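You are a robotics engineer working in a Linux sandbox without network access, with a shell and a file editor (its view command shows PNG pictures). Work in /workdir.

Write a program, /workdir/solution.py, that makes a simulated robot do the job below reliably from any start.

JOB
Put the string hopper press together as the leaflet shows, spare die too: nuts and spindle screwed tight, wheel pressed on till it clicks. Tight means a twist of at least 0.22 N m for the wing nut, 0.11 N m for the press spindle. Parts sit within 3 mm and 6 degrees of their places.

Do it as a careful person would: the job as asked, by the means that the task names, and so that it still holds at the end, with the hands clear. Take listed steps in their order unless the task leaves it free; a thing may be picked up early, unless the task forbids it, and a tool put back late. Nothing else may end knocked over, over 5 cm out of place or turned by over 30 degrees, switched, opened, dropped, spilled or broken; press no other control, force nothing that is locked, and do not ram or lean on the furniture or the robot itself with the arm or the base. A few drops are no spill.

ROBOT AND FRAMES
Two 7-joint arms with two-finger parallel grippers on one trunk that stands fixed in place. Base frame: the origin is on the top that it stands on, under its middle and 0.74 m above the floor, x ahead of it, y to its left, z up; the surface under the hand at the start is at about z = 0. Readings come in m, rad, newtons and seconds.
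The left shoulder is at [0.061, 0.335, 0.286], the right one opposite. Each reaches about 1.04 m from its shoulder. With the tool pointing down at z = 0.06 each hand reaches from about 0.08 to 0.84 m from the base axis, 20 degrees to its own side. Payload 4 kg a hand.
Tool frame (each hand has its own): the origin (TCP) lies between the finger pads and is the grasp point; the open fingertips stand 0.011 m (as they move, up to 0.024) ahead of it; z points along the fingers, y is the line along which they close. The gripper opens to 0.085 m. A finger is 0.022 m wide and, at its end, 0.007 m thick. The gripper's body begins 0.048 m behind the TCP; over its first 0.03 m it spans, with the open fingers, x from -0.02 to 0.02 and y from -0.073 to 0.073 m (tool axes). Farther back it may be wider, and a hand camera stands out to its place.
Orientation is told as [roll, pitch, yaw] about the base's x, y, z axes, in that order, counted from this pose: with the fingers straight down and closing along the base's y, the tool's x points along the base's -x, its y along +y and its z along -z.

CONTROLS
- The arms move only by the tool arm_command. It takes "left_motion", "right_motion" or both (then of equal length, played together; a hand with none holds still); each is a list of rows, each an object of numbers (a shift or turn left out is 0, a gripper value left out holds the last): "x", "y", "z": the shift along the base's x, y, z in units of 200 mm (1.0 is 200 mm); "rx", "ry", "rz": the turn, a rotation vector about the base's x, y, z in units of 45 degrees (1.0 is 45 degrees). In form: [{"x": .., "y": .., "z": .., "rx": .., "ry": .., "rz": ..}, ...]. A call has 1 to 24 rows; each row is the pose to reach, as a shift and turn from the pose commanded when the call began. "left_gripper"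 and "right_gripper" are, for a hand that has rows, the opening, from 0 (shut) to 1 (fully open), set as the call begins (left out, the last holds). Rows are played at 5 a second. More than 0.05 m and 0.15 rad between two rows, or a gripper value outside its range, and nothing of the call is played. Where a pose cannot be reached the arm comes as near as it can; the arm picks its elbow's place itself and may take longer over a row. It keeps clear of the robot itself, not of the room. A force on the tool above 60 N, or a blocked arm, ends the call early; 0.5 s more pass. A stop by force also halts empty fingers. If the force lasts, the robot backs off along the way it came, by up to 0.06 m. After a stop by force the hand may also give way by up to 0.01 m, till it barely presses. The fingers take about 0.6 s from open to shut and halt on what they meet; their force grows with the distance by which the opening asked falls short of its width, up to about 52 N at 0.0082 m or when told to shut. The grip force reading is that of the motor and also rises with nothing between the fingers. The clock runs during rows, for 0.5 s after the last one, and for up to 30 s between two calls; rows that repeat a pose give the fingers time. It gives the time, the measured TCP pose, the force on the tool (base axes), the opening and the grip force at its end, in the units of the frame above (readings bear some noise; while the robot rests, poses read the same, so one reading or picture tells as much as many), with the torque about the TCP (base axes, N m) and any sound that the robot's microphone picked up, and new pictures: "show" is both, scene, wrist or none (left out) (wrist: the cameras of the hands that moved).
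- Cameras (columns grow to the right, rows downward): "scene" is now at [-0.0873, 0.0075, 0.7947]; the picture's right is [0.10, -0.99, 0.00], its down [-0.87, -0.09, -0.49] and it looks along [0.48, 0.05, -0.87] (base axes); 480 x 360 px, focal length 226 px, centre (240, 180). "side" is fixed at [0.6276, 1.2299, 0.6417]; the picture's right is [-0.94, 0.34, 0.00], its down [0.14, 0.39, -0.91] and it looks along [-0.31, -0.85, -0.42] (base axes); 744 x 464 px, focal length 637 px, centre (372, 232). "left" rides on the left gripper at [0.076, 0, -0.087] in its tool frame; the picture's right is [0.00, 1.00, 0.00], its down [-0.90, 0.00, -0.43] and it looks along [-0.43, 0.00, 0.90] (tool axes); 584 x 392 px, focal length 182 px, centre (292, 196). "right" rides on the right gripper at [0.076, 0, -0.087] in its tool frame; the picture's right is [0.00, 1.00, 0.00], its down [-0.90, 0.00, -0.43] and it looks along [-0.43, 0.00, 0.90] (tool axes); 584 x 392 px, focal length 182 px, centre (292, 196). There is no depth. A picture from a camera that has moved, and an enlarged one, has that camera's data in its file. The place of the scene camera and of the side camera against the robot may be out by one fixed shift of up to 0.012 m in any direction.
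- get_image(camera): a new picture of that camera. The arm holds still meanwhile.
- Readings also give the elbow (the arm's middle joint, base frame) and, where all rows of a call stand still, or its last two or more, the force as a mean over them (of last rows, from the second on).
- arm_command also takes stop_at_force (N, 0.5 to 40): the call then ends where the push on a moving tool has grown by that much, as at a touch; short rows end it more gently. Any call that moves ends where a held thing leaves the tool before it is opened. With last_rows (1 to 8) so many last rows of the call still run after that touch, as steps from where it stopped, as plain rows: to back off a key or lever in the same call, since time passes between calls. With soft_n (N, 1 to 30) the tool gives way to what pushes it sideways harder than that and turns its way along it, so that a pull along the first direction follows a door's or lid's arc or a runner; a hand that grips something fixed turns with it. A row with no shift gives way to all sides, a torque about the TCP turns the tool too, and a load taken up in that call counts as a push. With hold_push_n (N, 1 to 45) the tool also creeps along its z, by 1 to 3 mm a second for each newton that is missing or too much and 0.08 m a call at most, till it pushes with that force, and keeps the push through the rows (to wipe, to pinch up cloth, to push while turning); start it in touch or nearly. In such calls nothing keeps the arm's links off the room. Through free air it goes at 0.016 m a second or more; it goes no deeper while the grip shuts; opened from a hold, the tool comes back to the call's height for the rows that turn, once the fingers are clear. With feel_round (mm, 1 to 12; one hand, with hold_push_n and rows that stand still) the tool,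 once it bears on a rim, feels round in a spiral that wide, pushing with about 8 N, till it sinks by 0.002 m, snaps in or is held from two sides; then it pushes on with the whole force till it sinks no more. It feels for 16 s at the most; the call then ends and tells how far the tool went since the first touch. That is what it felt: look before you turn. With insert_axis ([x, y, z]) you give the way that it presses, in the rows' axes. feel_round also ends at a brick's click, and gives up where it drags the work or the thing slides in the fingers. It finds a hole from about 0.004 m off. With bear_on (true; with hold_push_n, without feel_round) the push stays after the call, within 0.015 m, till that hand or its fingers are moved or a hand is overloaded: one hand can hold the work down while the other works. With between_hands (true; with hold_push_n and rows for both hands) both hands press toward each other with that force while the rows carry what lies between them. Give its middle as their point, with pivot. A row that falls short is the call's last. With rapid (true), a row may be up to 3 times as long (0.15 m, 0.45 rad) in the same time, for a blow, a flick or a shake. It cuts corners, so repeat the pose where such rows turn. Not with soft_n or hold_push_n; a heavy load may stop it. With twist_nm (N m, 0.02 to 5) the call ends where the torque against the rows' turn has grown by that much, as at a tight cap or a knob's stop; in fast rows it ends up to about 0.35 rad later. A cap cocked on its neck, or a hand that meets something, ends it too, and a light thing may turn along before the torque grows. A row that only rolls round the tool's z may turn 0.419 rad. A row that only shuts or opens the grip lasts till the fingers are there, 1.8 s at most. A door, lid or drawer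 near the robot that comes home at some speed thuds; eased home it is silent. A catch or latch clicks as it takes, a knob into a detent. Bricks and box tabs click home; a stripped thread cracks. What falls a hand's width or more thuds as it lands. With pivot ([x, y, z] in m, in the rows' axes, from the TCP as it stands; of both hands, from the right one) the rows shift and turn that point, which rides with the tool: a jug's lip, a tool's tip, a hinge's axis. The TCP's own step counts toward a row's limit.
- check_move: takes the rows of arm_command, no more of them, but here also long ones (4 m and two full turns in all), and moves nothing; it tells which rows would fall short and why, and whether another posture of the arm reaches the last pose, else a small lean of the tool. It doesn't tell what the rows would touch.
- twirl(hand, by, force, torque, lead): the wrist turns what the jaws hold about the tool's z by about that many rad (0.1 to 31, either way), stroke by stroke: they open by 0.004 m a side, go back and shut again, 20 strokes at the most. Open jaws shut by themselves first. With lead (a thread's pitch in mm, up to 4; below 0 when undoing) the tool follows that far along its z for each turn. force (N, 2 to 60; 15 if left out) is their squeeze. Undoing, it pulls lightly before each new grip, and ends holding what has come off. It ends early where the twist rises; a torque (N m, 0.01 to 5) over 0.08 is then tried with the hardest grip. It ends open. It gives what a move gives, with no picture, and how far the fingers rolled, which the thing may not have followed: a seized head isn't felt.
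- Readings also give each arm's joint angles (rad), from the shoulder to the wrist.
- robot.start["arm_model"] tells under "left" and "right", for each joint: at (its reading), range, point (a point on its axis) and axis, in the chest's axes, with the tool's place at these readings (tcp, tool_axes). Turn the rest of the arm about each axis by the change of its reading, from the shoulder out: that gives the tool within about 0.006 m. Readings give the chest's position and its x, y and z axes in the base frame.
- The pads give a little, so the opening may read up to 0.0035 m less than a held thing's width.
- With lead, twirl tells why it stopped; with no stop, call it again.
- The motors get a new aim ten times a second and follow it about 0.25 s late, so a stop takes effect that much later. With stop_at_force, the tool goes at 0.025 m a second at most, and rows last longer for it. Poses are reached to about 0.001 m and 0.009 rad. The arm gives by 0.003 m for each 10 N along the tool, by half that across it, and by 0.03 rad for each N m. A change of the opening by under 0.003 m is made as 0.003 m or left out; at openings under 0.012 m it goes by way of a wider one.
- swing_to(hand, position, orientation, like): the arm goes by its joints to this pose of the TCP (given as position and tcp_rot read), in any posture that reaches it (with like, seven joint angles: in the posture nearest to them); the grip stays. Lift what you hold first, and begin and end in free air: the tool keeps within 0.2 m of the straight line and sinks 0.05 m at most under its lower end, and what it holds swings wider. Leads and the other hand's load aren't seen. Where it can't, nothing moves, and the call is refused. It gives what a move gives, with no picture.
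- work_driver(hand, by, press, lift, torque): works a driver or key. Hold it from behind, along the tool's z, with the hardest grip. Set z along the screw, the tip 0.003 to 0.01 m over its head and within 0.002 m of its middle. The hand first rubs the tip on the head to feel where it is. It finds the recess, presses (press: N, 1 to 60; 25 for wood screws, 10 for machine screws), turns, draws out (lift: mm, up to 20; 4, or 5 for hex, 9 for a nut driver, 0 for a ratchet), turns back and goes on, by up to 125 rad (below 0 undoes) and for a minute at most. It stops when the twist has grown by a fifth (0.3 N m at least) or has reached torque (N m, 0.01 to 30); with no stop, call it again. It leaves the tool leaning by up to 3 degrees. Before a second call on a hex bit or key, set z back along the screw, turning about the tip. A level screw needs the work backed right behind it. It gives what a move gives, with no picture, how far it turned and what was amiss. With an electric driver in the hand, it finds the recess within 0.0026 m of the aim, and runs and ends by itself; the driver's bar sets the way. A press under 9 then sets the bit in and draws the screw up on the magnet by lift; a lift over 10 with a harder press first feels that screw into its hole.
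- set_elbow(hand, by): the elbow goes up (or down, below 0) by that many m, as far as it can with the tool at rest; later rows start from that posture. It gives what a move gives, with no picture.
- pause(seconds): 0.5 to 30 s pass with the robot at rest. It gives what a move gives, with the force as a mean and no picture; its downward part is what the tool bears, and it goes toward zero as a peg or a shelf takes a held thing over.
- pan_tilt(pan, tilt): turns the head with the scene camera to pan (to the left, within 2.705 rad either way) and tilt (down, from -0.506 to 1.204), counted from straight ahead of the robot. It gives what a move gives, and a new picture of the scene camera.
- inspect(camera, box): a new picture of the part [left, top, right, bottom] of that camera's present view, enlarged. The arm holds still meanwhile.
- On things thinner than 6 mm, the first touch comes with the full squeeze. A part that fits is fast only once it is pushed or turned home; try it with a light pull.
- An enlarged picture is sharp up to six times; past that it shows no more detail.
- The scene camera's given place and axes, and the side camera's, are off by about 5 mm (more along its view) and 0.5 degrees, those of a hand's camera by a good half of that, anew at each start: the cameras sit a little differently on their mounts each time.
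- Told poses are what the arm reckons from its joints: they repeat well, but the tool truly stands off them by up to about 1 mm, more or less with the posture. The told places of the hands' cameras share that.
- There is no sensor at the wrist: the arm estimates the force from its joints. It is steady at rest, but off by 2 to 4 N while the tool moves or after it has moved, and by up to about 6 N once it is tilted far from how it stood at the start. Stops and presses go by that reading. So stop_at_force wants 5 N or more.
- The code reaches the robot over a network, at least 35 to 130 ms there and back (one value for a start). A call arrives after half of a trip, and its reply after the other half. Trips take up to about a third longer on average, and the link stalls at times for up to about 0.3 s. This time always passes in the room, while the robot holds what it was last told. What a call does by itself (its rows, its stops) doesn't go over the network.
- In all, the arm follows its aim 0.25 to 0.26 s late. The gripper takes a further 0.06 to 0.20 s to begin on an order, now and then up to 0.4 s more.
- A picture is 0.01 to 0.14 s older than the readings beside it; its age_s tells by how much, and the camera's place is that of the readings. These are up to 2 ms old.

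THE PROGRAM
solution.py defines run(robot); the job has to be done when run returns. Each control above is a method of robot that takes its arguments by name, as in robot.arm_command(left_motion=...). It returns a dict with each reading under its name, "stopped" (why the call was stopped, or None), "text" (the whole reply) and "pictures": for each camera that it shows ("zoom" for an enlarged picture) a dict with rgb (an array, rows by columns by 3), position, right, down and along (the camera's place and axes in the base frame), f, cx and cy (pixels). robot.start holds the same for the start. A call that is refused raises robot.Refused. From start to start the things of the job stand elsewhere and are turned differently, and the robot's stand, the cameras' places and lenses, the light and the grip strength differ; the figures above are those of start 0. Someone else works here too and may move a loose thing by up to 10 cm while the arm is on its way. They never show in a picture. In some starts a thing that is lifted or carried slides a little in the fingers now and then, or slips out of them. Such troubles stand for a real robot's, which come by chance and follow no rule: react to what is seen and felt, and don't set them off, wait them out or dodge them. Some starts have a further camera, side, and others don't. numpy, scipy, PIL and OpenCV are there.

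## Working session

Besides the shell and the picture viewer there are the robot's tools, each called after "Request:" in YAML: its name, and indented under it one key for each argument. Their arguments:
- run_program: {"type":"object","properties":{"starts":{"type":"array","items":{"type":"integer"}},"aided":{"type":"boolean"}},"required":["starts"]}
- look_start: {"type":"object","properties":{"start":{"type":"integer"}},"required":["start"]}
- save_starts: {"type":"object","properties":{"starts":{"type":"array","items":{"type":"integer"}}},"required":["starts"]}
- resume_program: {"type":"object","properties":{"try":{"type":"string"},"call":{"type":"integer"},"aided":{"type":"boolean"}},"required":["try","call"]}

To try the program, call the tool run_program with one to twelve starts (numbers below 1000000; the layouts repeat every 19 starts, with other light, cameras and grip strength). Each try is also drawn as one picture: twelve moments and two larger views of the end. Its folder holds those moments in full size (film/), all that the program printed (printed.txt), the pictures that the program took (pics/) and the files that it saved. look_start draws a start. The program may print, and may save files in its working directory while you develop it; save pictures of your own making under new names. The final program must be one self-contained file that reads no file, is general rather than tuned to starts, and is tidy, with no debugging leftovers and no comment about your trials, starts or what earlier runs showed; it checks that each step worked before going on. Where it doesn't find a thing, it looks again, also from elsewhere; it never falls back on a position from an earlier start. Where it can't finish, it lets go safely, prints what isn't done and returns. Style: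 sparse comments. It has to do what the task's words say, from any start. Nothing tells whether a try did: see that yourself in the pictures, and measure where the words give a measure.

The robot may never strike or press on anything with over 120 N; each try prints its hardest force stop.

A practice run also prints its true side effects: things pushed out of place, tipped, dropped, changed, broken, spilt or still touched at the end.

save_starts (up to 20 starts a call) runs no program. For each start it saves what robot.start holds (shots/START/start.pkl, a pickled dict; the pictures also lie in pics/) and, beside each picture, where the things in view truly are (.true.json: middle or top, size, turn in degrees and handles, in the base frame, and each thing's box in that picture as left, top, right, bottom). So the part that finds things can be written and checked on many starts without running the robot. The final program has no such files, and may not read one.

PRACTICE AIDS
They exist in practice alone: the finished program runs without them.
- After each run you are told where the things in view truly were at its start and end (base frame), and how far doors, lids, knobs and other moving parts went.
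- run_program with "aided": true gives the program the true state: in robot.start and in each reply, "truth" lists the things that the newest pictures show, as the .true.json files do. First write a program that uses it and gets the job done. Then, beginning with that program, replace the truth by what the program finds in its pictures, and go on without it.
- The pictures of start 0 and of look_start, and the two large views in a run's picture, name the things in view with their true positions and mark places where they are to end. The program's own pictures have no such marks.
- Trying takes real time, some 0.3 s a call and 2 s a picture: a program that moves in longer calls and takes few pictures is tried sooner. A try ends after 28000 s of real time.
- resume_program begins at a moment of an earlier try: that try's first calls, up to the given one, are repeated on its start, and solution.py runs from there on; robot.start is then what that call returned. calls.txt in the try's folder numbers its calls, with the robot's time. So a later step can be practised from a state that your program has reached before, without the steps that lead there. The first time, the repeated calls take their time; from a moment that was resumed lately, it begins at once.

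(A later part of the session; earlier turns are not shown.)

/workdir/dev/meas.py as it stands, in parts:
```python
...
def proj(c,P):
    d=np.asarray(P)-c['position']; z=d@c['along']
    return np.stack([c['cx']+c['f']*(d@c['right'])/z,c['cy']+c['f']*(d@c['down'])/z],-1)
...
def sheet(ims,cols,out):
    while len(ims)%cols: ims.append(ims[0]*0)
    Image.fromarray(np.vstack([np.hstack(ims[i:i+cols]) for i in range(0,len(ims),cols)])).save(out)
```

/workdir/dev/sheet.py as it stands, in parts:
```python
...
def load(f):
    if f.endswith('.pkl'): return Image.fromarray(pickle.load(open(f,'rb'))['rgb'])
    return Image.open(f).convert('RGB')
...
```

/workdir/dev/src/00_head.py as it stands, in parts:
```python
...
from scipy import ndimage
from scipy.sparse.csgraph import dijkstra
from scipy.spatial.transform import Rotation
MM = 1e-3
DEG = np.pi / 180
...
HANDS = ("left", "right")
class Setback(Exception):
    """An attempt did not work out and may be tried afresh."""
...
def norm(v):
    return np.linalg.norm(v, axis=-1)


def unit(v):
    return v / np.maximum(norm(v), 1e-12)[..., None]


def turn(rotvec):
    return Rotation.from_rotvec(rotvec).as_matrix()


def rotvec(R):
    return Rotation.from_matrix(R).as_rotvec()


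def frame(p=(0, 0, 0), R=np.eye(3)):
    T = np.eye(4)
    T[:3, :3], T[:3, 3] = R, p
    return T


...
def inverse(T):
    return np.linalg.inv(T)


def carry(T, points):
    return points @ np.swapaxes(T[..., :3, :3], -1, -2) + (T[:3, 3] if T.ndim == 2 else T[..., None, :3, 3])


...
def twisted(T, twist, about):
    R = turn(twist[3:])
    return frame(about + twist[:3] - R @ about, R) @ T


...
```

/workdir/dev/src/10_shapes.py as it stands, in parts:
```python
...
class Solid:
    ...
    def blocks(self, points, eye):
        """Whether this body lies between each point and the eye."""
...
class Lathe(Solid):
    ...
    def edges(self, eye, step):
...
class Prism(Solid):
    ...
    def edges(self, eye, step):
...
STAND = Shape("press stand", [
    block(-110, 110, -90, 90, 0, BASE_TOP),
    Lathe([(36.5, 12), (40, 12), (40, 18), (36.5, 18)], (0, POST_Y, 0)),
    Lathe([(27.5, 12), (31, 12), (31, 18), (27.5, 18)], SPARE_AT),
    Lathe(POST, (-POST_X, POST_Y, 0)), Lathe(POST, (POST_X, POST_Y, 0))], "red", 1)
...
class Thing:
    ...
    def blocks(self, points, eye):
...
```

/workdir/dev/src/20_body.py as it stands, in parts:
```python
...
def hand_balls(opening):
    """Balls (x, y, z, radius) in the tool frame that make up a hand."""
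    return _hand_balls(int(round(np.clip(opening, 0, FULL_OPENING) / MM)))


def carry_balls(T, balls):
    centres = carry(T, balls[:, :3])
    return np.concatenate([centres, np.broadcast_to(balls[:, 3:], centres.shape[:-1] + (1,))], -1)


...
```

View /workdir/pics/a.png

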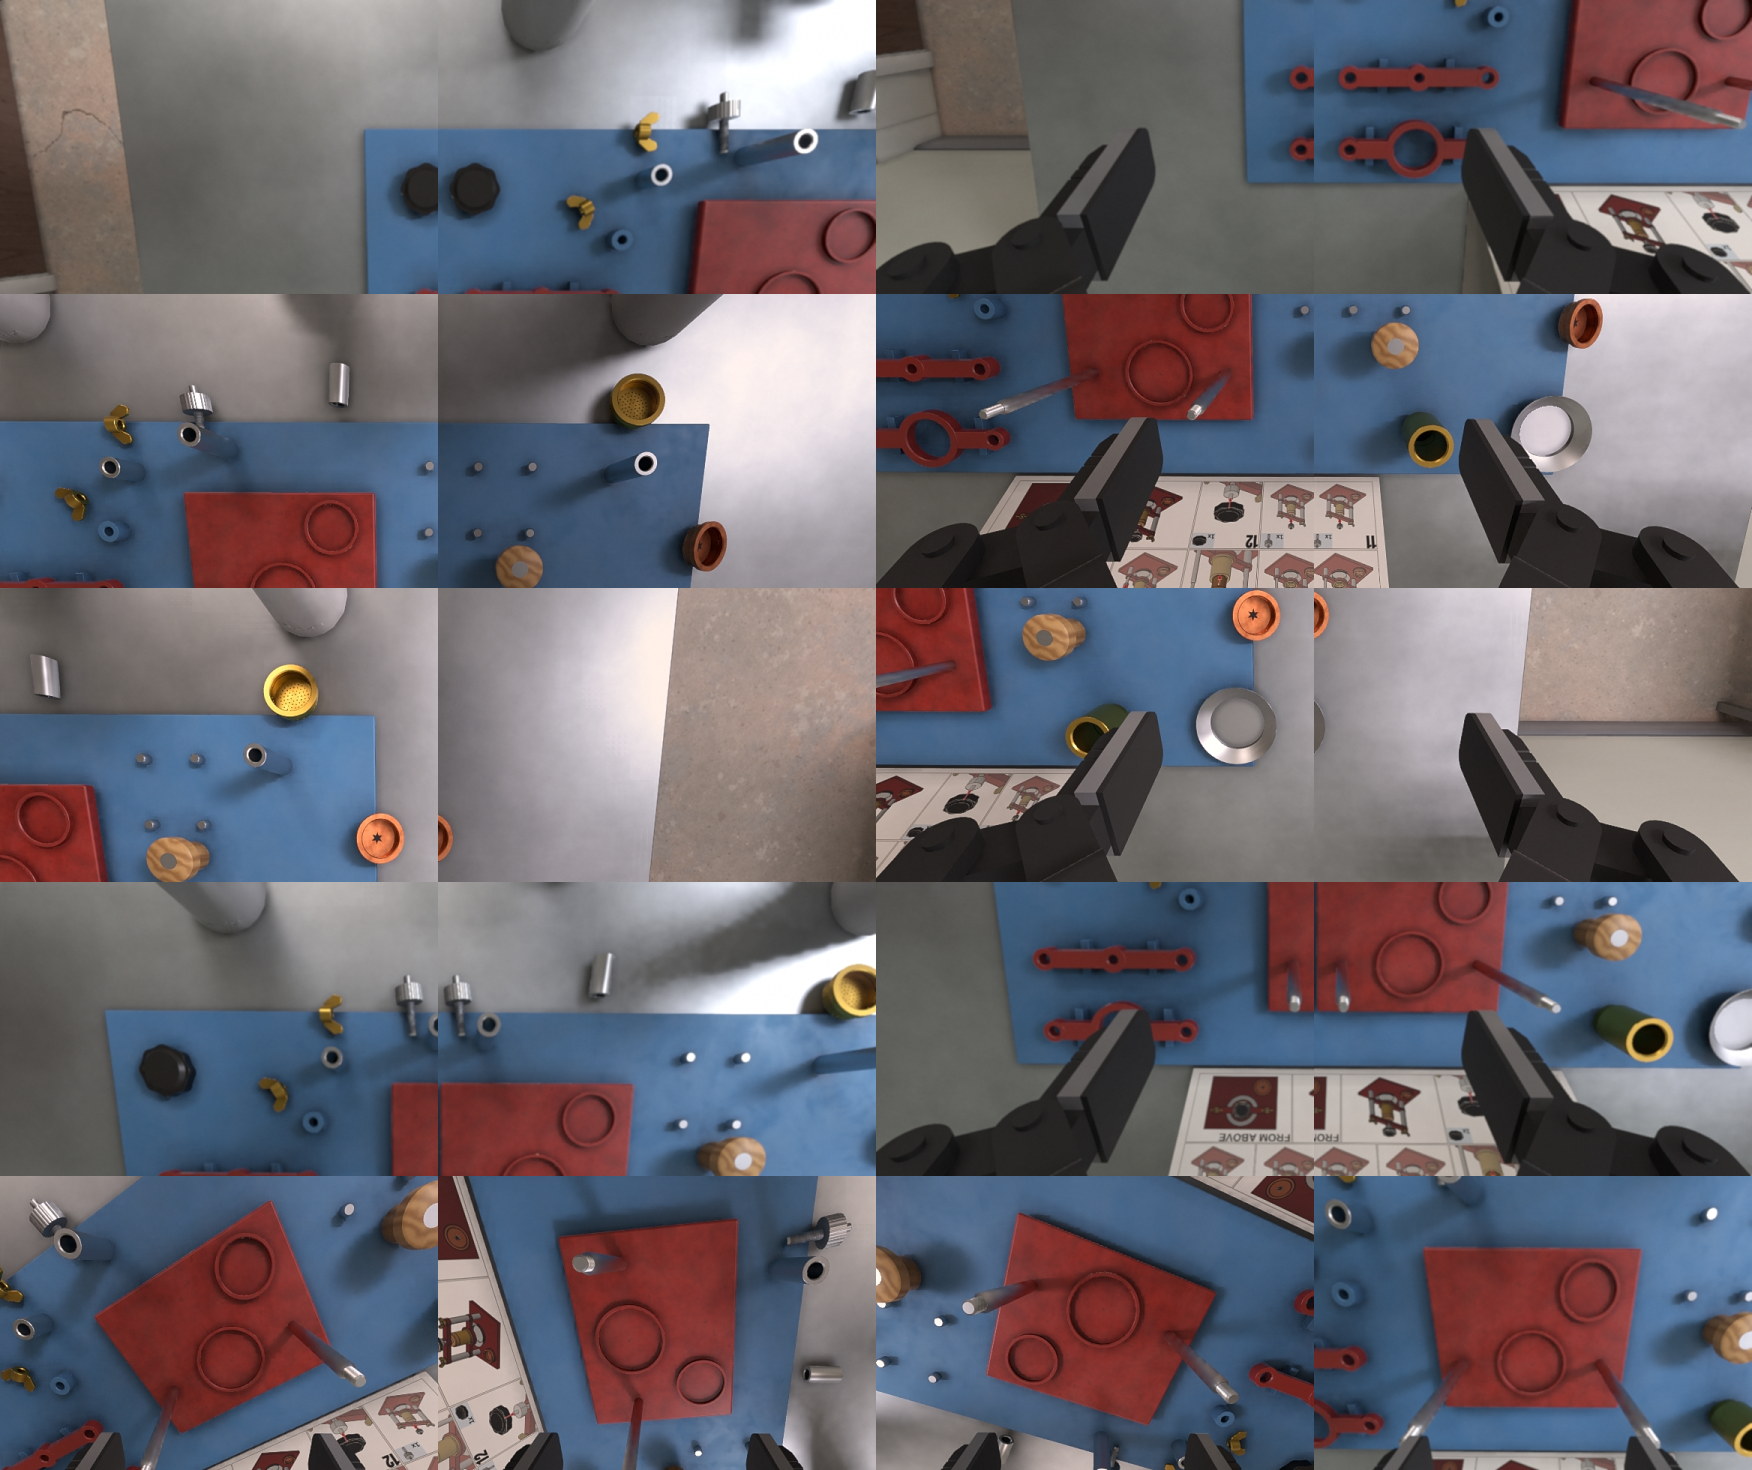

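```bash
cd /workdir/dev/src; sed -i 's/^from scipy.sparse.csgraph import dijkstra/from scipy.optimize import least_squares\nfrom scipy.sparse.csgraph import dijkstra/' 00_head.py; cat > 40_vision.py <<'E'

# ------------------------------------------------------------------ vision

class View:
    """A picture from a hand's camera."""

    def __init__(self, picture, arm):
        self.arm, self.rgb = arm, np.ascontiguousarray(picture["rgb"])
        self.f, self.centre = picture["f"], np.array([picture["cx"], picture["cy"]]) - 0.5
        axes = np.array([picture["right"], picture["down"], picture["along"]]).T
        self.told = frame(picture["position"], turn(rotvec(axes)))
        balls = hand_balls(arm.opening)
        self.fingers = carry_balls(arm.tool, balls[(balls[:, 0] < 0.03) & (balls[:, 2] > -0.1)])

    @property
    def pose(self):
        return self.told @ self.arm.camera_error

    @cached_property
    def image(self):
        return cv2.GaussianBlur(self.rgb.astype(np.float32), (0, 0), 0.7)

    def project(self, points):
        local = carry(inverse(self.pose), points)
        return self.centre + self.f * local[..., :2] / np.maximum(local[..., 2:], 1e-3), local

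    def contains(self, uv, border=3):
        return ((uv > border) & (uv < np.array(self.rgb.shape[1::-1]) - 1 - border)).all(-1)

    def sees(self, points, things=()):
        eye = self.pose[:3, 3]
        seen = self.contains(self.project(points)[0])
        rays, offsets = unit(points - eye), self.fingers[:, :3] - eye
        ahead = rays @ offsets.T
        covered = (offsets ** 2).sum(1) - ahead ** 2 < (self.fingers[:, 3] + 1.2 * MM) ** 2
        seen &= ~(covered & (ahead < norm(points - eye)[:, None] + 3 * MM)).any(1)
        for thing in things:
            if seen.any():
                seen[seen] = ~thing.blocks(points[seen], eye)
        return seen

    def outline(self, thing, others=(), spacing=4.0):
        """The thing's visible edges: points, their pixels, the pixels' normals and the normal shift per metre."""
        eye = self.pose[:3, 3]
        step = max(spacing * norm(thing.middle - eye) / self.f, 0.8 * MM)
        points, tangents = thing.shape.edges(carry(inverse(thing.pose), eye), step)
        points, tangents = carry(thing.pose, points), tangents @ thing.pose[:3, :3].T
        seen = self.sees(points, [thing, *others]) & (norm(np.cross(unit(points - eye), tangents)) > 0.25)
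        points, tangents = points[seen], tangents[seen]
        uv, local = self.project(points)
        ways = unit(self.project(points + 1e-4 * tangents)[0] - uv)
        normals = np.c_[-ways[:, 1], ways[:, 0]]
        slopes = np.c_[normals, -(normals * local[:, :2]).sum(1) / local[:, 2]] * self.f / local[:, 2:]
        return points, uv, normals, slopes @ self.pose[:3, :3].T

    def crossings(self, uv, normals, half):
        """Strength (0 to 1) and offset of the edges that cross each normal within half pixels."""
        across, aside = np.arange(-half - 2, half + 3), np.arange(-2, 3)
        at = (uv[:, None, None] + across[:, None, None] * normals[:, None, None]
              + aside[:, None] * (normals[:, ::-1] * [1, -1])[:, None, None]).astype(np.float32)
        colours = cv2.remap(self.image, at.reshape(len(uv), -1, 2), None, cv2.INTER_LINEAR, borderMode=cv2.BORDER_REPLICATE)
        colours = colours.reshape(len(uv), len(across), len(aside), 3)
        steps = colours[:, 2:] - colours[:, :-2]
        slope = norm(steps.mean(2))
        ragged = norm(steps.std(2))[:, 1:-1]
        before, peak, after = slope[:, :-2], slope[:, 1:-1], slope[:, 2:]
        floor = self.grain + 0.03 * colours[:, 2:-2].mean((2, 3)) + 1.5 * ragged
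        strength = np.where((peak > before) & (peak >= after), peak ** 2 / (peak ** 2 + floor ** 2), 0)
        return strength, across[2:-2] + 0.5 * (after - before) / np.maximum(2 * peak - before - after, 1e-6) * (strength > 0)

    @cached_property
    def grain(self):
        return 2.0 + 2.5 * np.median(norm(self.image[::4, 2::4] - self.image[::4, :-2:4]))


@dataclass
class Fit:
    thing: Thing
    score: float = 0.0
    count: int = 0
    information: np.ndarray = None


def spread(shift, tilt, axes=np.eye(3)):
    """How far a pose may be off, in mm and degrees along the given axes."""
    return np.kron(np.eye(2), axes) * np.r_[np.broadcast_to(shift, 3) * MM, np.broadcast_to(tilt, 3) * DEG]


def fit(thing, views, freedom, others=(), reach=5 * MM, rounds=3):
    """Move the thing, within freedom, so that its edges fall on those in the views."""
    rng = np.random.default_rng(0)
    about, u, result = thing.middle, np.zeros(6), Fit(thing)
    for stage in range(rounds):
        now = Thing(thing.shape, twisted(thing.pose, freedom @ u, about))
        outlines = [(v, *o) for v in views for o in [v.outline(now, others)] if len(o[0]) > 3]
        if not outlines:
            return Fit(now)
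        slopes = np.concatenate([o[4] for o in outlines])
        scale = norm(slopes)
        half = int(np.clip(np.median(scale) * reach, 4, 70))
        strength, offset = map(np.concatenate, zip(*(v.crossings(uv, n, half) for v, _, uv, n, _ in outlines)))
        rates = np.c_[slopes, np.cross(np.concatenate([o[1] for o in outlines]) - now.middle, slopes)]
        J, fine = rates @ freedom, np.maximum(0.7, 0.15 * MM * scale)[:, None]
        width, starts = max(half / 7, 0.8), np.zeros((1, 6))
        if stage == 0:
            blurred = np.minimum(ndimage.gaussian_filter1d(strength, width, axis=1) * width * 2.5, 1)
            blurred = np.pad(blurred, ((0, 0), (1, 1)), constant_values=blurred.mean())
            tries = np.r_[starts, rng.uniform(-2, 2, (1200, 6)) * rng.uniform(0.3, 1, (1200, 1))]
            some = np.arange(0, len(J), 1 + len(J) // 300)
            cells = np.clip(np.round(tries @ J[some].T).astype(int) + half + 1, 0, 2 * half + 2)
            starts = np.r_[starts, tries[np.argsort(-blurred[some, cells].mean(1))[:7]]]
        keep = np.argsort(-strength, axis=1)[:, :8]
        strength, offset = np.take_along_axis(strength, keep, 1), np.take_along_axis(offset, keep, 1)
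        best = -np.inf
        for du in starts:
            for sigma in np.geomspace(1.2 * width, 0.5, 10):
                sigma = np.maximum(sigma, fine)
                weights = strength * np.exp(-0.5 * ((offset - (J @ du)[:, None]) / sigma) ** 2)
                total = weights.sum(1) + 1e-12
                trust = total / (total + 0.25) / (2 * sigma[:, 0]) ** 2
                du = np.linalg.solve(J.T @ (trust[:, None] * J) + np.eye(6),
                                     J.T @ (trust * (weights * offset).sum(1) / total) - u)
            score = (strength * np.exp(-0.5 * ((offset - (J @ du)[:, None]) / (1.3 * fine)) ** 2)).max(1).mean()
            merit = score - 0.002 * ((u + du) ** 2).sum()
            if merit > best:
                best, chosen = merit, (du, score, rates.T @ (trust[:, None] * rates))
        u, reach = u + chosen[0], min(reach, 1.2 * MM)
        result = Fit(Thing(thing.shape, twisted(thing.pose, freedom @ u, about)), chosen[1], len(J), chosen[2])
    return result


def calibrate(arm, stand, views):
    """Set where the arm's camera truly sits, from views of the stand with the hand turned; the stand's pose."""
    for reach, freedom in ((9 * MM, spread(4, 0.7)), (3 * MM, spread(1, 0.3))):
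        fits = [fit(stand, [v], freedom, reach=reach) for v in views]
        seen = [(v.told, inverse(v.pose) @ f.thing.pose, f) for v, f in zip(views, fits) if f.score > 0.25]
        if len(seen) < 2:
            raise Setback("the stand was not seen well enough to calibrate a camera")
        slop = spread(0.25, 0.04) ** 2
        weights = [np.linalg.inv(np.linalg.cholesky(np.linalg.inv(f.information + np.eye(6)) + slop)) for *_, f in seen]

        def unpack(x):
            return frame(x[:3], turn(x[3:6])), twisted(stand.pose, np.r_[x[6:8], 0, 0, 0, x[8]], stand.middle)

        def misses(x):
            error, pose = unpack(x)
            rows = [x[:3] / (5 * MM), x[3:6] / (0.5 * DEG)]
            for (told, relative, _), weight in zip(seen, weights):
                T = told @ error @ relative
                rows.append(weight @ np.r_[carry(T, STAND.middle) - carry(pose, STAND.middle), rotvec(T[:3, :3] @ pose[:3, :3].T)])
            return np.concatenate(rows)

        solution = least_squares(misses, np.zeros(9), x_scale=1e-3, loss="soft_l1", f_scale=2)
        arm.camera_error, pose = unpack(solution.x)
        stand = Thing(STAND, pose)
    return stand, [round(f.score, 2) for f in fits], solution.fun

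E
cd /workdir; cat > dev/off.py <<'E'
import pickle,time,glob,sys,json
for f in sorted(glob.glob('/workdir/dev/src/*.py')): exec(compile(open(f).read(),f,'exec'))
np.set_printoptions(precision=3,suppress=True,linewidth=170)
sys.path.insert(0,'/workdir/dev')
from meas import sheet,rect,loadpic
class FakeArm:
    def __init__(s,name): s.name=name; s.camera_error=np.eye(4)
def mkview(z,arms):
    a=arms[z['hand']]; a.tool=z['tool']; a.opening=z['opening']; return View(z,a)
def fake(): return {h:FakeArm(h) for h in HANDS}
def draw(v,things,others=(),sc=1,col=(0,255,0),crop=None):
    im=cv2.resize(v.rgb,None,fx=sc,fy=sc,interpolation=cv2.INTER_CUBIC)
    for t in things:
        for p in v.outline(t,[o for o in others if o is not t])[1]:
            x,y=np.round((p+.5)*sc-.5).astype(int); im[y,x]=col
            if sc>1: im[y:y+2,x:x+2]=col
    return im
def stand_truth(truth):
    t=[t for t in truth if t['name']=='press stand'][0]
    return Thing(STAND,frame([*t['centre'][:2],0.01],turn(t['yaw']*DEG*Z)))
E
cat > dev/t2.py <<'E'
exec(open('dev/off.py').read())
ims=[]
for s in (0,3,7,14):
    d=pickle.load(open(f'runs/006_start{s}/data.pkl','rb')); arms=fake()
    for h in HANDS:
        vs=[mkview(z,arms) for z in d['calib'] if z['hand']==h]; t=time.time()
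        st0=stand_truth(d['truth'])
        st,sc,res=calibrate(arms[h],st0,vs); E=arms[h].camera_error
        print(s,h,E[:3,3]*1e3,rotvec(E[:3,:3])/DEG,(st.pose-st0.pose)[:2,3]*1e3,rotvec(st.pose[:3,:3]@st0.pose[:3,:3].T)[2]/DEG,sc,np.abs(res[6:]).max(),time.time()-t)
        if s==0 and h=='left': ims+=[draw(v,[st],sc=2) for v in vs[:2]]
sheet(ims,1,'pics/a.png')
E
python3 dev/t2.py
```

```text
0 left [-1.549 -3.374 12.759] [-0.051  0.21   0.102] [0.781 0.229] 0.17284695386841512 [np.float64(0.66), np.float64(0.69), np.float64(0.66)] 2.180814075950325 0.48378419876098633
0 right [ 2.614 -2.083  3.769] [ 0.174  0.077 -0.034] [-0.515  1.254] 0.2707645977317352 [np.float64(0.65), np.float64(0.68), np.float64(0.69)] 6.122144608623306 0.3822944164276123
3 left [-0.815 -5.679  6.386] [0.383 0.122 0.085] [-1.002  2.024] -1.0006925798184918 [np.float64(0.67), np.float64(0.7), np.float64(0.66)] 3.127318157279428 0.3964409828186035
3 right [0.489 0.156 3.904] [ 0.226 -0.191 -0.059] [0.569 0.955] -0.7054754075562899 [np.float64(0.71), np.float64(0.7), np.float64(0.66)] 2.1308758700719412 0.3798646926879883
7 left [ 2.201 -2.65   2.784] [-0.229  0.143  0.049] [ 0.001 -0.386] 0.5287081917033868 [np.float64(0.71), np.float64(0.69), np.float64(0.72)] 2.7535616490279953 0.37073373794555664
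7 right [-1.344 -0.051 -0.791] [-0.073  0.078  0.054] [-0.335  0.058] 0.663117142212607 [np.float64(0.74), np.float64(0.72), np.float64(0.67)] 3.0921886347810013 0.35423827171325684
14 left [ 1.204  0.213 -0.171] [-0.139 -0.025 -0.017] [-0.11   0.654] -0.3552947862861512 [np.float64(0.71), np.float64(0.73), np.float64(0.7)] 1.386019530651547 0.35257458686828613
14 right [ 2.512 -0.316  5.143] [ 0.142 -0.142 -0.102] [0.555 0.62 ] -0.1625628496215056 [np.float64(0.68), np.float64(0.69), np.float64(0.65)] 2.7273396036106083 0.3685572147369385
```

View /workdir/pics/a.png

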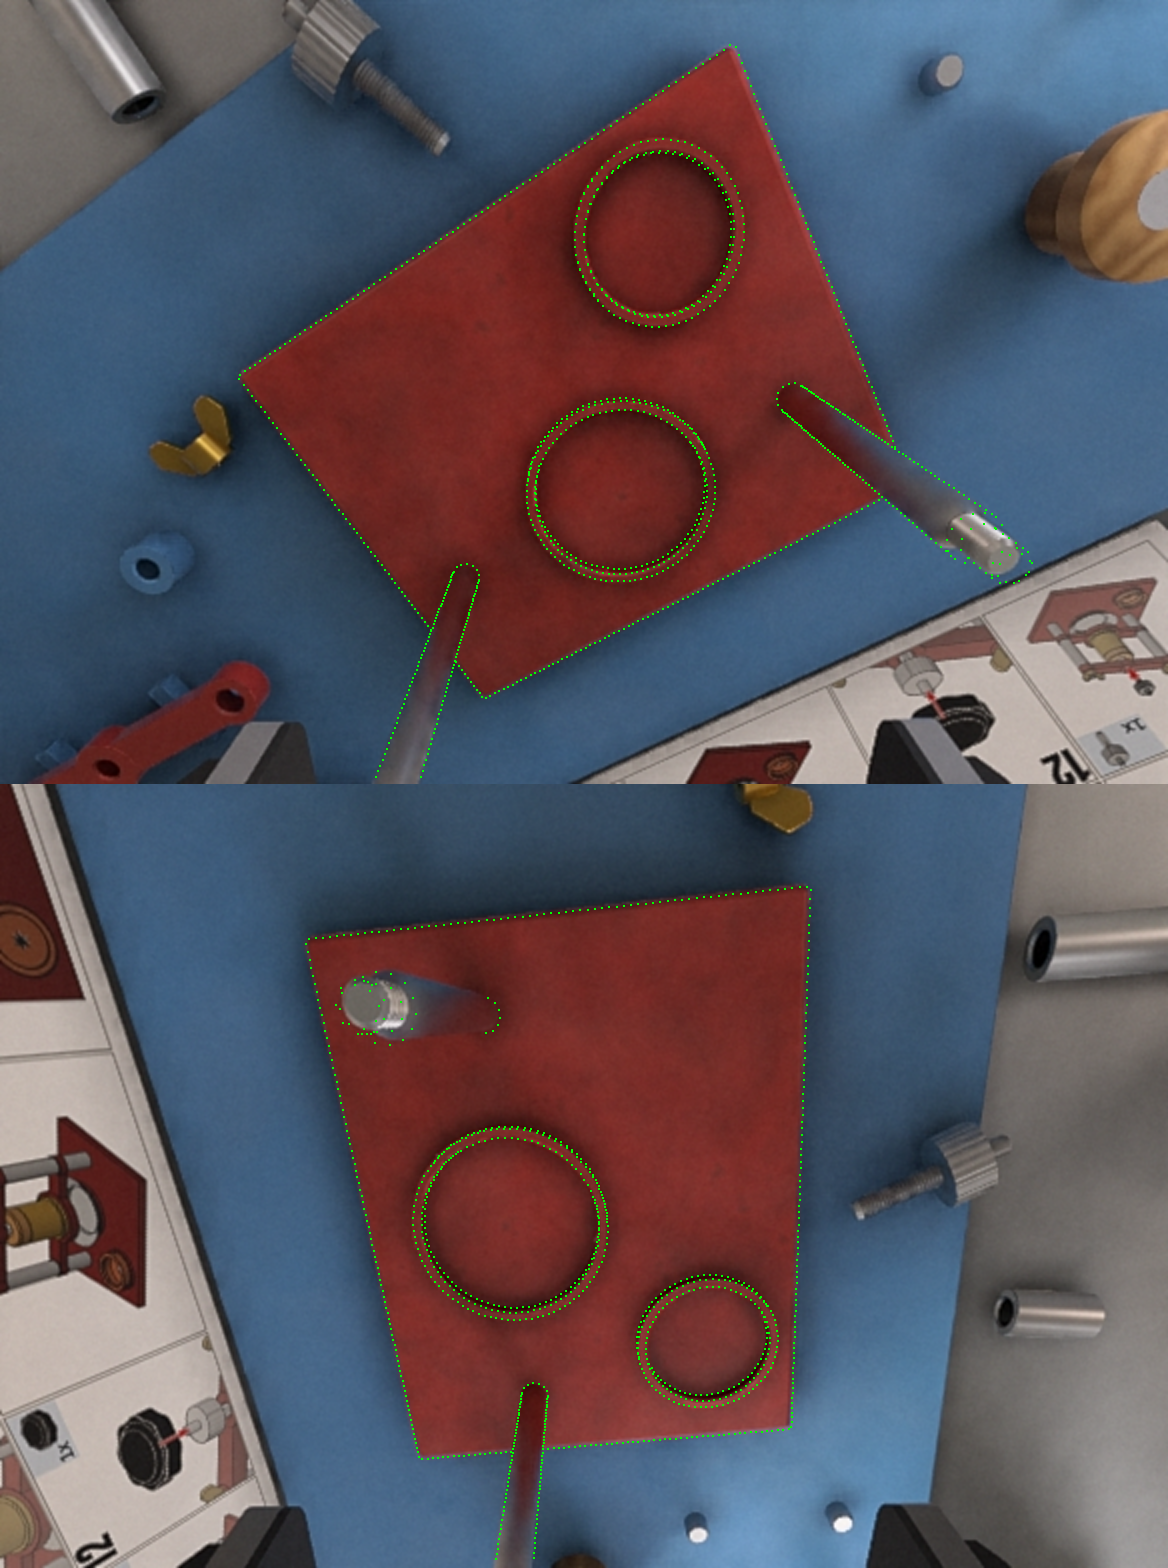

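```bash
cd /workdir; ls; ls dev dev/src runs; wc -l dev/src/*; cat dev/src/00_head.py dev/src/10_shapes.py
```

```text
__pycache__
dev
pics
runs
shots
solution.py
start0
dev:
build.sh
collect1.py
kin0.py
lib0.py
meas.py
off.py
sheet.py
src
t1.py
t2.py

dev/src:
00_head.py
10_shapes.py
20_body.py
30_motion.py
40_vision.py

runs:
002_start1
003_start0
004_start0
005_start0
006_start0
006_start14
006_start3
006_start7
   92 dev/src/00_head.py
  221 dev/src/10_shapes.py
  140 dev/src/20_body.py
  182 dev/src/30_motion.py
  157 dev/src/40_vision.py
  792 total
"""Assembles the string hopper press in the order of its leaflet.

Parts are found and measured by fitting models of their shapes to the edges in
the hand cameras' pictures. Grips and arm postures are chosen against the same
models, and every step is checked by sight or by feel before the next begins.
"""
from dataclasses import dataclass
from functools import cached_property, lru_cache

import cv2
import numpy as np
from scipy import ndimage
from scipy.optimize import least_squares
from scipy.sparse.csgraph import dijkstra
from scipy.spatial.transform import Rotation

MM = 1e-3
DEG = np.pi / 180
X, Y, Z = np.eye(3)
DOWN = np.diag([-1.0, 1.0, -1.0])
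HANDS = ("left", "right")


class Setback(Exception):
    """An attempt did not work out and may be tried afresh."""


# ---------------------------------------------------------------- geometry

def norm(v):
    return np.linalg.norm(v, axis=-1)


def unit(v):
    return v / np.maximum(norm(v), 1e-12)[..., None]


def turn(rotvec):
    return Rotation.from_rotvec(rotvec).as_matrix()


def rotvec(R):
    return Rotation.from_matrix(R).as_rotvec()


def frame(p=(0, 0, 0), R=np.eye(3)):
    T = np.eye(4)
    T[:3, :3], T[:3, 3] = R, p
    return T


def spin(angle):
    return frame(R=turn(angle * Z))


def inverse(T):
    return np.linalg.inv(T)


def carry(T, points):
    return points @ np.swapaxes(T[..., :3, :3], -1, -2) + (T[:3, 3] if T.ndim == 2 else T[..., None, :3, 3])


def shifted(T, offset):
    T = T.copy()
    T[..., :3, 3] += offset
    return T


def twisted(T, twist, about):
    R = turn(twist[3:])
    return frame(about + twist[:3] - R @ about, R) @ T


def swing_between(a, b):
    """The least rotation that takes direction a to direction b."""
    axis = np.cross(a, b)
    return turn(unit(axis) * np.arctan2(norm(axis), a @ b))


def angle_between(a, b):
    return np.arctan2(norm(np.cross(a, b)), (a * b).sum(-1))


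def heading(angle):
    return np.array([np.cos(angle), np.sin(angle), 0.0])


def along(a, b, step):
    n = max(1, int(round(norm(b - a) / step)))
    return a + (np.arange(n)[:, None] + 0.5) / n * (b - a)


# ------------------------------------------------------------------ shapes

class Solid:
    """A body made from a polygon, with a distance field of that polygon."""

    def __init__(self, polygon, pose):
        self.polygon = np.array(polygon, float) * MM
        self.pose, self.unpose = pose, inverse(pose)
        self.sides = list(zip(self.polygon, np.roll(self.polygon, -1, 0)))
        ways = unit(np.roll(self.polygon, -1, 0) - self.polygon)
        self.corners = self.polygon[(ways * np.roll(ways, 1, 0)).sum(1) < np.cos(25 * DEG)]

    @cached_property
    def field(self):
        lo, hi = self.polygon.min(0) - 0.02, self.polygon.max(0) + 0.02
        cell = max((hi - lo).max() / 500, 0.2 * MM)
        grid = np.stack(np.meshgrid(*(np.arange(a, b + cell, cell) for a, b in zip(lo, hi)), indexing="ij"), -1)
        gap, inside = np.full(grid.shape[:2], np.inf), np.zeros(grid.shape[:2], bool)
        for a, b in self.sides:
            rel, side = grid - a, b - a
            if isinstance(self, Prism) or a[0] > 0 or b[0] > 0:
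                share = np.clip(rel @ side / (side @ side), 0, 1)
                gap = np.minimum(gap, norm(rel - share[..., None] * side))
            if side[1]:
                crosses = (rel[..., 1] < 0) != (rel[..., 1] < side[1])
                inside ^= crosses & (rel[..., 0] + 1e-9 < rel[..., 1] * side[0] / side[1])
        return lo, cell, np.where(inside, -gap, gap)

    def planar(self, u, v):
        lo, cell, field = self.field
        i, j = (u - lo[0]) / cell, (v - lo[1]) / cell
        ci, cj = np.clip(i, 0, field.shape[0] - 1), np.clip(j, 0, field.shape[1] - 1)
        return field[(ci + 0.5).astype(int), (cj + 0.5).astype(int)] + cell * np.hypot(i - ci, j - cj)

    def blocks(self, points, eye):
        """Whether this body lies between each point and the eye."""
        points, eye = carry(self.unpose, points), carry(self.unpose, eye)
        rays = unit(eye - points)
        slopes = 1 / np.where(np.abs(rays) < 1e-9, 1e-9, rays)
        a, b = (self.box[0] - points) * slopes, (self.box[1] - points) * slopes
        near = np.maximum(np.minimum(a, b).max(1), 0)
        far = np.minimum(np.maximum(a, b).min(1), norm(eye - points))
        hit = far > near
        if hit.any():
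            t = near[hit, None] + (far - near)[hit, None] * np.linspace(0.1, 0.98, 28) ** 1.5
            hit[hit] = self.distance(points[hit, None] + t[..., None] * rays[hit, None]).min(1) < -0.25 * MM
        return hit


class Lathe(Solid):
    """A (radius, height) profile in mm, counterclockwise, revolved about z."""

    def __init__(self, profile, at=(0, 0, 0)):
        super().__init__(profile, frame(np.array(at) * MM))
        r, (z0, z1) = self.polygon[:, 0].max(), (self.polygon[:, 1].min(), self.polygon[:, 1].max())
        self.box = np.array([[-r, -r, z0], [r, r, z1]])

    def distance(self, p):
        return self.planar(np.hypot(p[..., 0], p[..., 1]), p[..., 2])

    def edges(self, eye, step):
        for r, z in self.corners[self.corners[:, 0] > 0]:
            a = np.linspace(0, 2 * np.pi, max(8, int(2 * np.pi * r / step)), endpoint=False)
            yield np.c_[r * np.cos(a), r * np.sin(a), z + 0 * a], np.c_[-np.sin(a), np.cos(a), 0 * a]
        for (r0, z0), (r1, z1) in self.sides:
            if z1 - z0 > 1.6 * MM:
                cosine = (r0 + (r1 - r0) / (z1 - z0) * (eye[2] - z0)) / max(np.hypot(*eye[:2]), 1e-9)
                for sign in (-1, 1) if abs(cosine) < 1 else ():
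                    out = heading(np.arctan2(eye[1], eye[0]) + sign * np.arccos(cosine))
                    yield line(r0 * out + z0 * Z, r1 * out + z1 * Z, step)


class Prism(Solid):
    """An outline in mm, drawn out from z0 to z1."""

    def __init__(self, outline, z0, z1, pose=np.eye(4)):
        super().__init__(outline, pose)
        self.box = np.c_[[self.polygon.min(0), self.polygon.max(0)], [z0 * MM, z1 * MM]]

    def distance(self, p):
        flat = self.planar(p[..., 0], p[..., 1])
        high = np.maximum(self.box[0, 2] - p[..., 2], p[..., 2] - self.box[1, 2])
        return np.minimum(np.maximum(flat, high), 0) + np.hypot(np.maximum(flat, 0), np.maximum(high, 0))

    def edges(self, eye, step):
        z0, z1 = self.box[:, 2]
        for a, b in self.sides:
            for z in (z0, z1):
                yield line(np.r_[a, z], np.r_[b, z], step)
        for a in self.corners if z1 - z0 > 6 * MM else ():
            yield line(np.r_[a, z0], np.r_[a, z1], step)


def line(a, b, step):
    points = along(a, b, step)
    return points, np.tile(unit(b - a), (len(points), 1))


def block(x0, x1, y0, y1, z0, z1):
    return Prism([(x0, y0), (x1, y0), (x1, y1), (x0, y1)], z0, z1)


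def sleeve(bore, outer, z0, z1, chamfer, at=(0, 0, 0)):
    c = chamfer
    return Lathe([(bore + c, z0), (outer, z0), (outer, z1), (bore + c, z1), (bore, z1 - c), (bore, z0 + c)], at)


def rod(radius, z0, z1, at):
    return Lathe([(0, z0), (radius, z0), (radius, z1), (0, z1)], at)


class Shape:
    """Solids in a part's own frame: z is up and 0 at its foot, as it is fitted.

    order is its symmetry about z, 0 for round things.
    """

    def __init__(self, name, solids, colour=None, order=0):
        self.name, self.solids, self.colour, self.order = name, solids, colour, order
        self.cloud = self.edges(np.array([1.0, 0, 0]), 3 * MM)[0]
        self.box = np.array([self.cloud.min(0), self.cloud.max(0)])
        self.middle = self.box.mean(0)
        self.height = self.box[1, 2]
        self.radius = norm(self.cloud - self.middle).max()

    def edges(self, eye, step):
        points, tangents = [], []
        for solid in self.solids:
            p, t = map(np.concatenate, zip(*solid.edges(carry(solid.unpose, eye), step)))
            points.append(carry(solid.pose, p))
            tangents.append(t @ solid.pose[:3, :3].T)
        return np.concatenate(points), np.concatenate(tangents)

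    @cached_property
    def balls(self):
        """A row of balls (x, y, z, radius) that covers the shape."""
        size = np.ptp(self.box, axis=0)
        way = np.eye(3)[size.argmax()] * size.max() / 2
        centres = along(self.middle - way, self.middle + way, np.median(size) / 2)
        gaps = norm(self.cloud[:, None] - centres)
        owner = gaps.argmin(1)
        return np.c_[centres, [gaps[owner == i, i].max(initial=0.01) for i in range(len(centres))]]


UPRIGHT_PLANE = frame(R=turn(90 * DEG * X))
POST_X, POST_Y, BASE_TOP = 80, 30, 12
SPARE_AT = (-60, -50, 0)
POST = [(0, 12), (6, 12), (6, 166), (4, 168), (4, 181), (3.2, 182), (0, 182)]
CUP = [(0, 0), (24.5, 0), (25.5, 1), (25.5, 12), (29.6, 12), (29.6, 18), (23.6, 18), (22.4, 16.8), (22.4, 4), (0, 4)]
WING = [(8.5, 3), (12, 3), (20.8, 14.5), (19.7, 21), (18, 22.8), (15.5, 23.1), (11.5, 22), (6.3, 12)]
LOBES = [(27.7 + 1.3 * np.cos(8 * a)) * heading(a)[:2] for a in np.arange(64) * np.pi / 32]
SOCKET_AT = (-45, -205, 0)

STAND = Shape("press stand", [
    block(-110, 110, -90, 90, 0, BASE_TOP),
    Lathe([(36.5, 12), (40, 12), (40, 18), (36.5, 18)], (0, POST_Y, 0)),
    Lathe([(27.5, 12), (31, 12), (31, 18), (27.5, 18)], SPARE_AT),
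    Lathe(POST, (-POST_X, POST_Y, 0)), Lathe(POST, (POST_X, POST_Y, 0))], "red", 1)
DISH = Shape("catch dish", [Lathe([(0, 0), (34, 0), (34, 6), (50, 19), (50, 20), (32.6, 7), (32.6, 2), (0, 2)])], "steel")
STAR_DIE = Shape("star die", [Lathe(CUP)], "copper")
NOODLE_DIE = Shape("noodle die", [Lathe(CUP)], "brass")
SHORT_SPACER = Shape("short spacer", [sleeve(6.5, 11, 0, 40, 1.1)], "steel")
LONG_SPACER = Shape("long spacer", [sleeve(6.5, 11, 0, 80, 1.1)], "steel")
BRACKET = Shape("barrel bracket", [
    sleeve(26.3, 36, 0, 12, 1.5), block(34, 70, -11, 11, 0, 12), block(-70, -34, -11, 11, 0, 12),
    sleeve(6.7, 13, 0, 12, 1.4, (POST_X, 0, 0)), sleeve(6.7, 13, 0, 12, 1.4, (-POST_X, 0, 0))], "red", 2)
BARREL = Shape("barrel", [Lathe([(18.5, 0), (21, 0), (22, 1), (22, 14), (25.5, 14), (25.5, 62), (20, 62), (18.5, 60.5)])], "brass")
PISTON = Shape("piston", [
    Lathe([(0, 0), (17, 0), (18, 1), (18, 36), (25.5, 36), (25.5, 52), (0, 52)]), rod(9, 51.9, 52, (0, 0, 0))], "wood")
BRIDGE = Shape("top bridge", [
    sleeve(5.3, 15, 0, 16, 1.2), block(11, 71, -10, 10, 0, 16), block(-71, -11, -10, 10, 0, 16),
    sleeve(6.7, 13, 0, 16, 1.4, (POST_X, 0, 0)), sleeve(6.7, 13, 0, 16, 1.4, (-POST_X, 0, 0))], "red", 2)
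NUT = Shape("wing nut", [
    sleeve(4.2, 9, 0, 12, 0.8), Prism(WING, -2, 2, UPRIGHT_PLANE), Prism(WING, -2, 2, spin(np.pi) @ UPRIGHT_PLANE)], "brass", 2)
SPINDLE = Shape("press spindle", [
    Lathe([(0, 0), (4, 0), (4.8, 1), (4.8, 36), (15, 36), (15, 53), (4.2, 53), (4.2, 63.3), (3.5, 64), (0, 64)])], "steel")
WHEEL = Shape("hand wheel", [Prism(LOBES, 0, 14), Lathe([(0, 14), (22, 14), (20, 18), (0, 18)])], "black", 8)
SOCKET = Shape("socket", [Lathe([(5.4, 0), (12, 0), (12, 22), (6.6, 22), (5.4, 20.8)])])
MAT = Shape("mat", [block(-175, 175, -445, 445, -10, 0)], order=1)
FIXTURES = Shape("fixtures", [
    *(rod(5.5, 0, 12, (x, y, 0)) for x in (-120, -45) for y in (175, 240)),
    *(block(91, 139, y - 5, y + 5, 0, 12) for y in (-342, -238)),
    *(block(6, 44, y - 5, y + 5, 0, 12) for y in (-327, -253))], order=1)
ROOM = Shape("leaflet and wall", [
    Prism([(180, -10), (390, -10), (390, 260), (325, 260)], -225, 225, UPRIGHT_PLANE),
    block(385, 600, -1200, 1200, -10, 1200)], order=1)


@dataclass(eq=False)
class Thing:
    shape: Shape
    pose: np.ndarray

    @property
    def middle(self):
        return carry(self.pose, self.shape.middle)

    @property
    def axis(self):
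        return self.pose[:3, 2]

    def distance(self, points, reach=0.05):
        """Distances of points from the surface; beyond reach, a lower bound."""
        local = carry(inverse(self.pose), points)
        gaps = np.maximum(self.shape.box[0] - local, local - self.shape.box[1]).max(-1)
        near = gaps < reach
        if near.any():
            gaps[near] = np.min([s.distance(carry(s.unpose, local[near])) for s in self.shape.solids], 0)
        return gaps

    def blocks(self, points, eye):
        hidden = np.zeros(len(points), bool)
        rays = unit(points - eye)
        near = norm(np.cross(self.middle - eye, rays)) < self.shape.radius
        if near.any():
            back = inverse(self.pose)
            local, eye = carry(back, points[near]), carry(back, eye)
            hidden[near] = np.any([s.blocks(local, eye) for s in self.shape.solids], 0)
        return hidden
```

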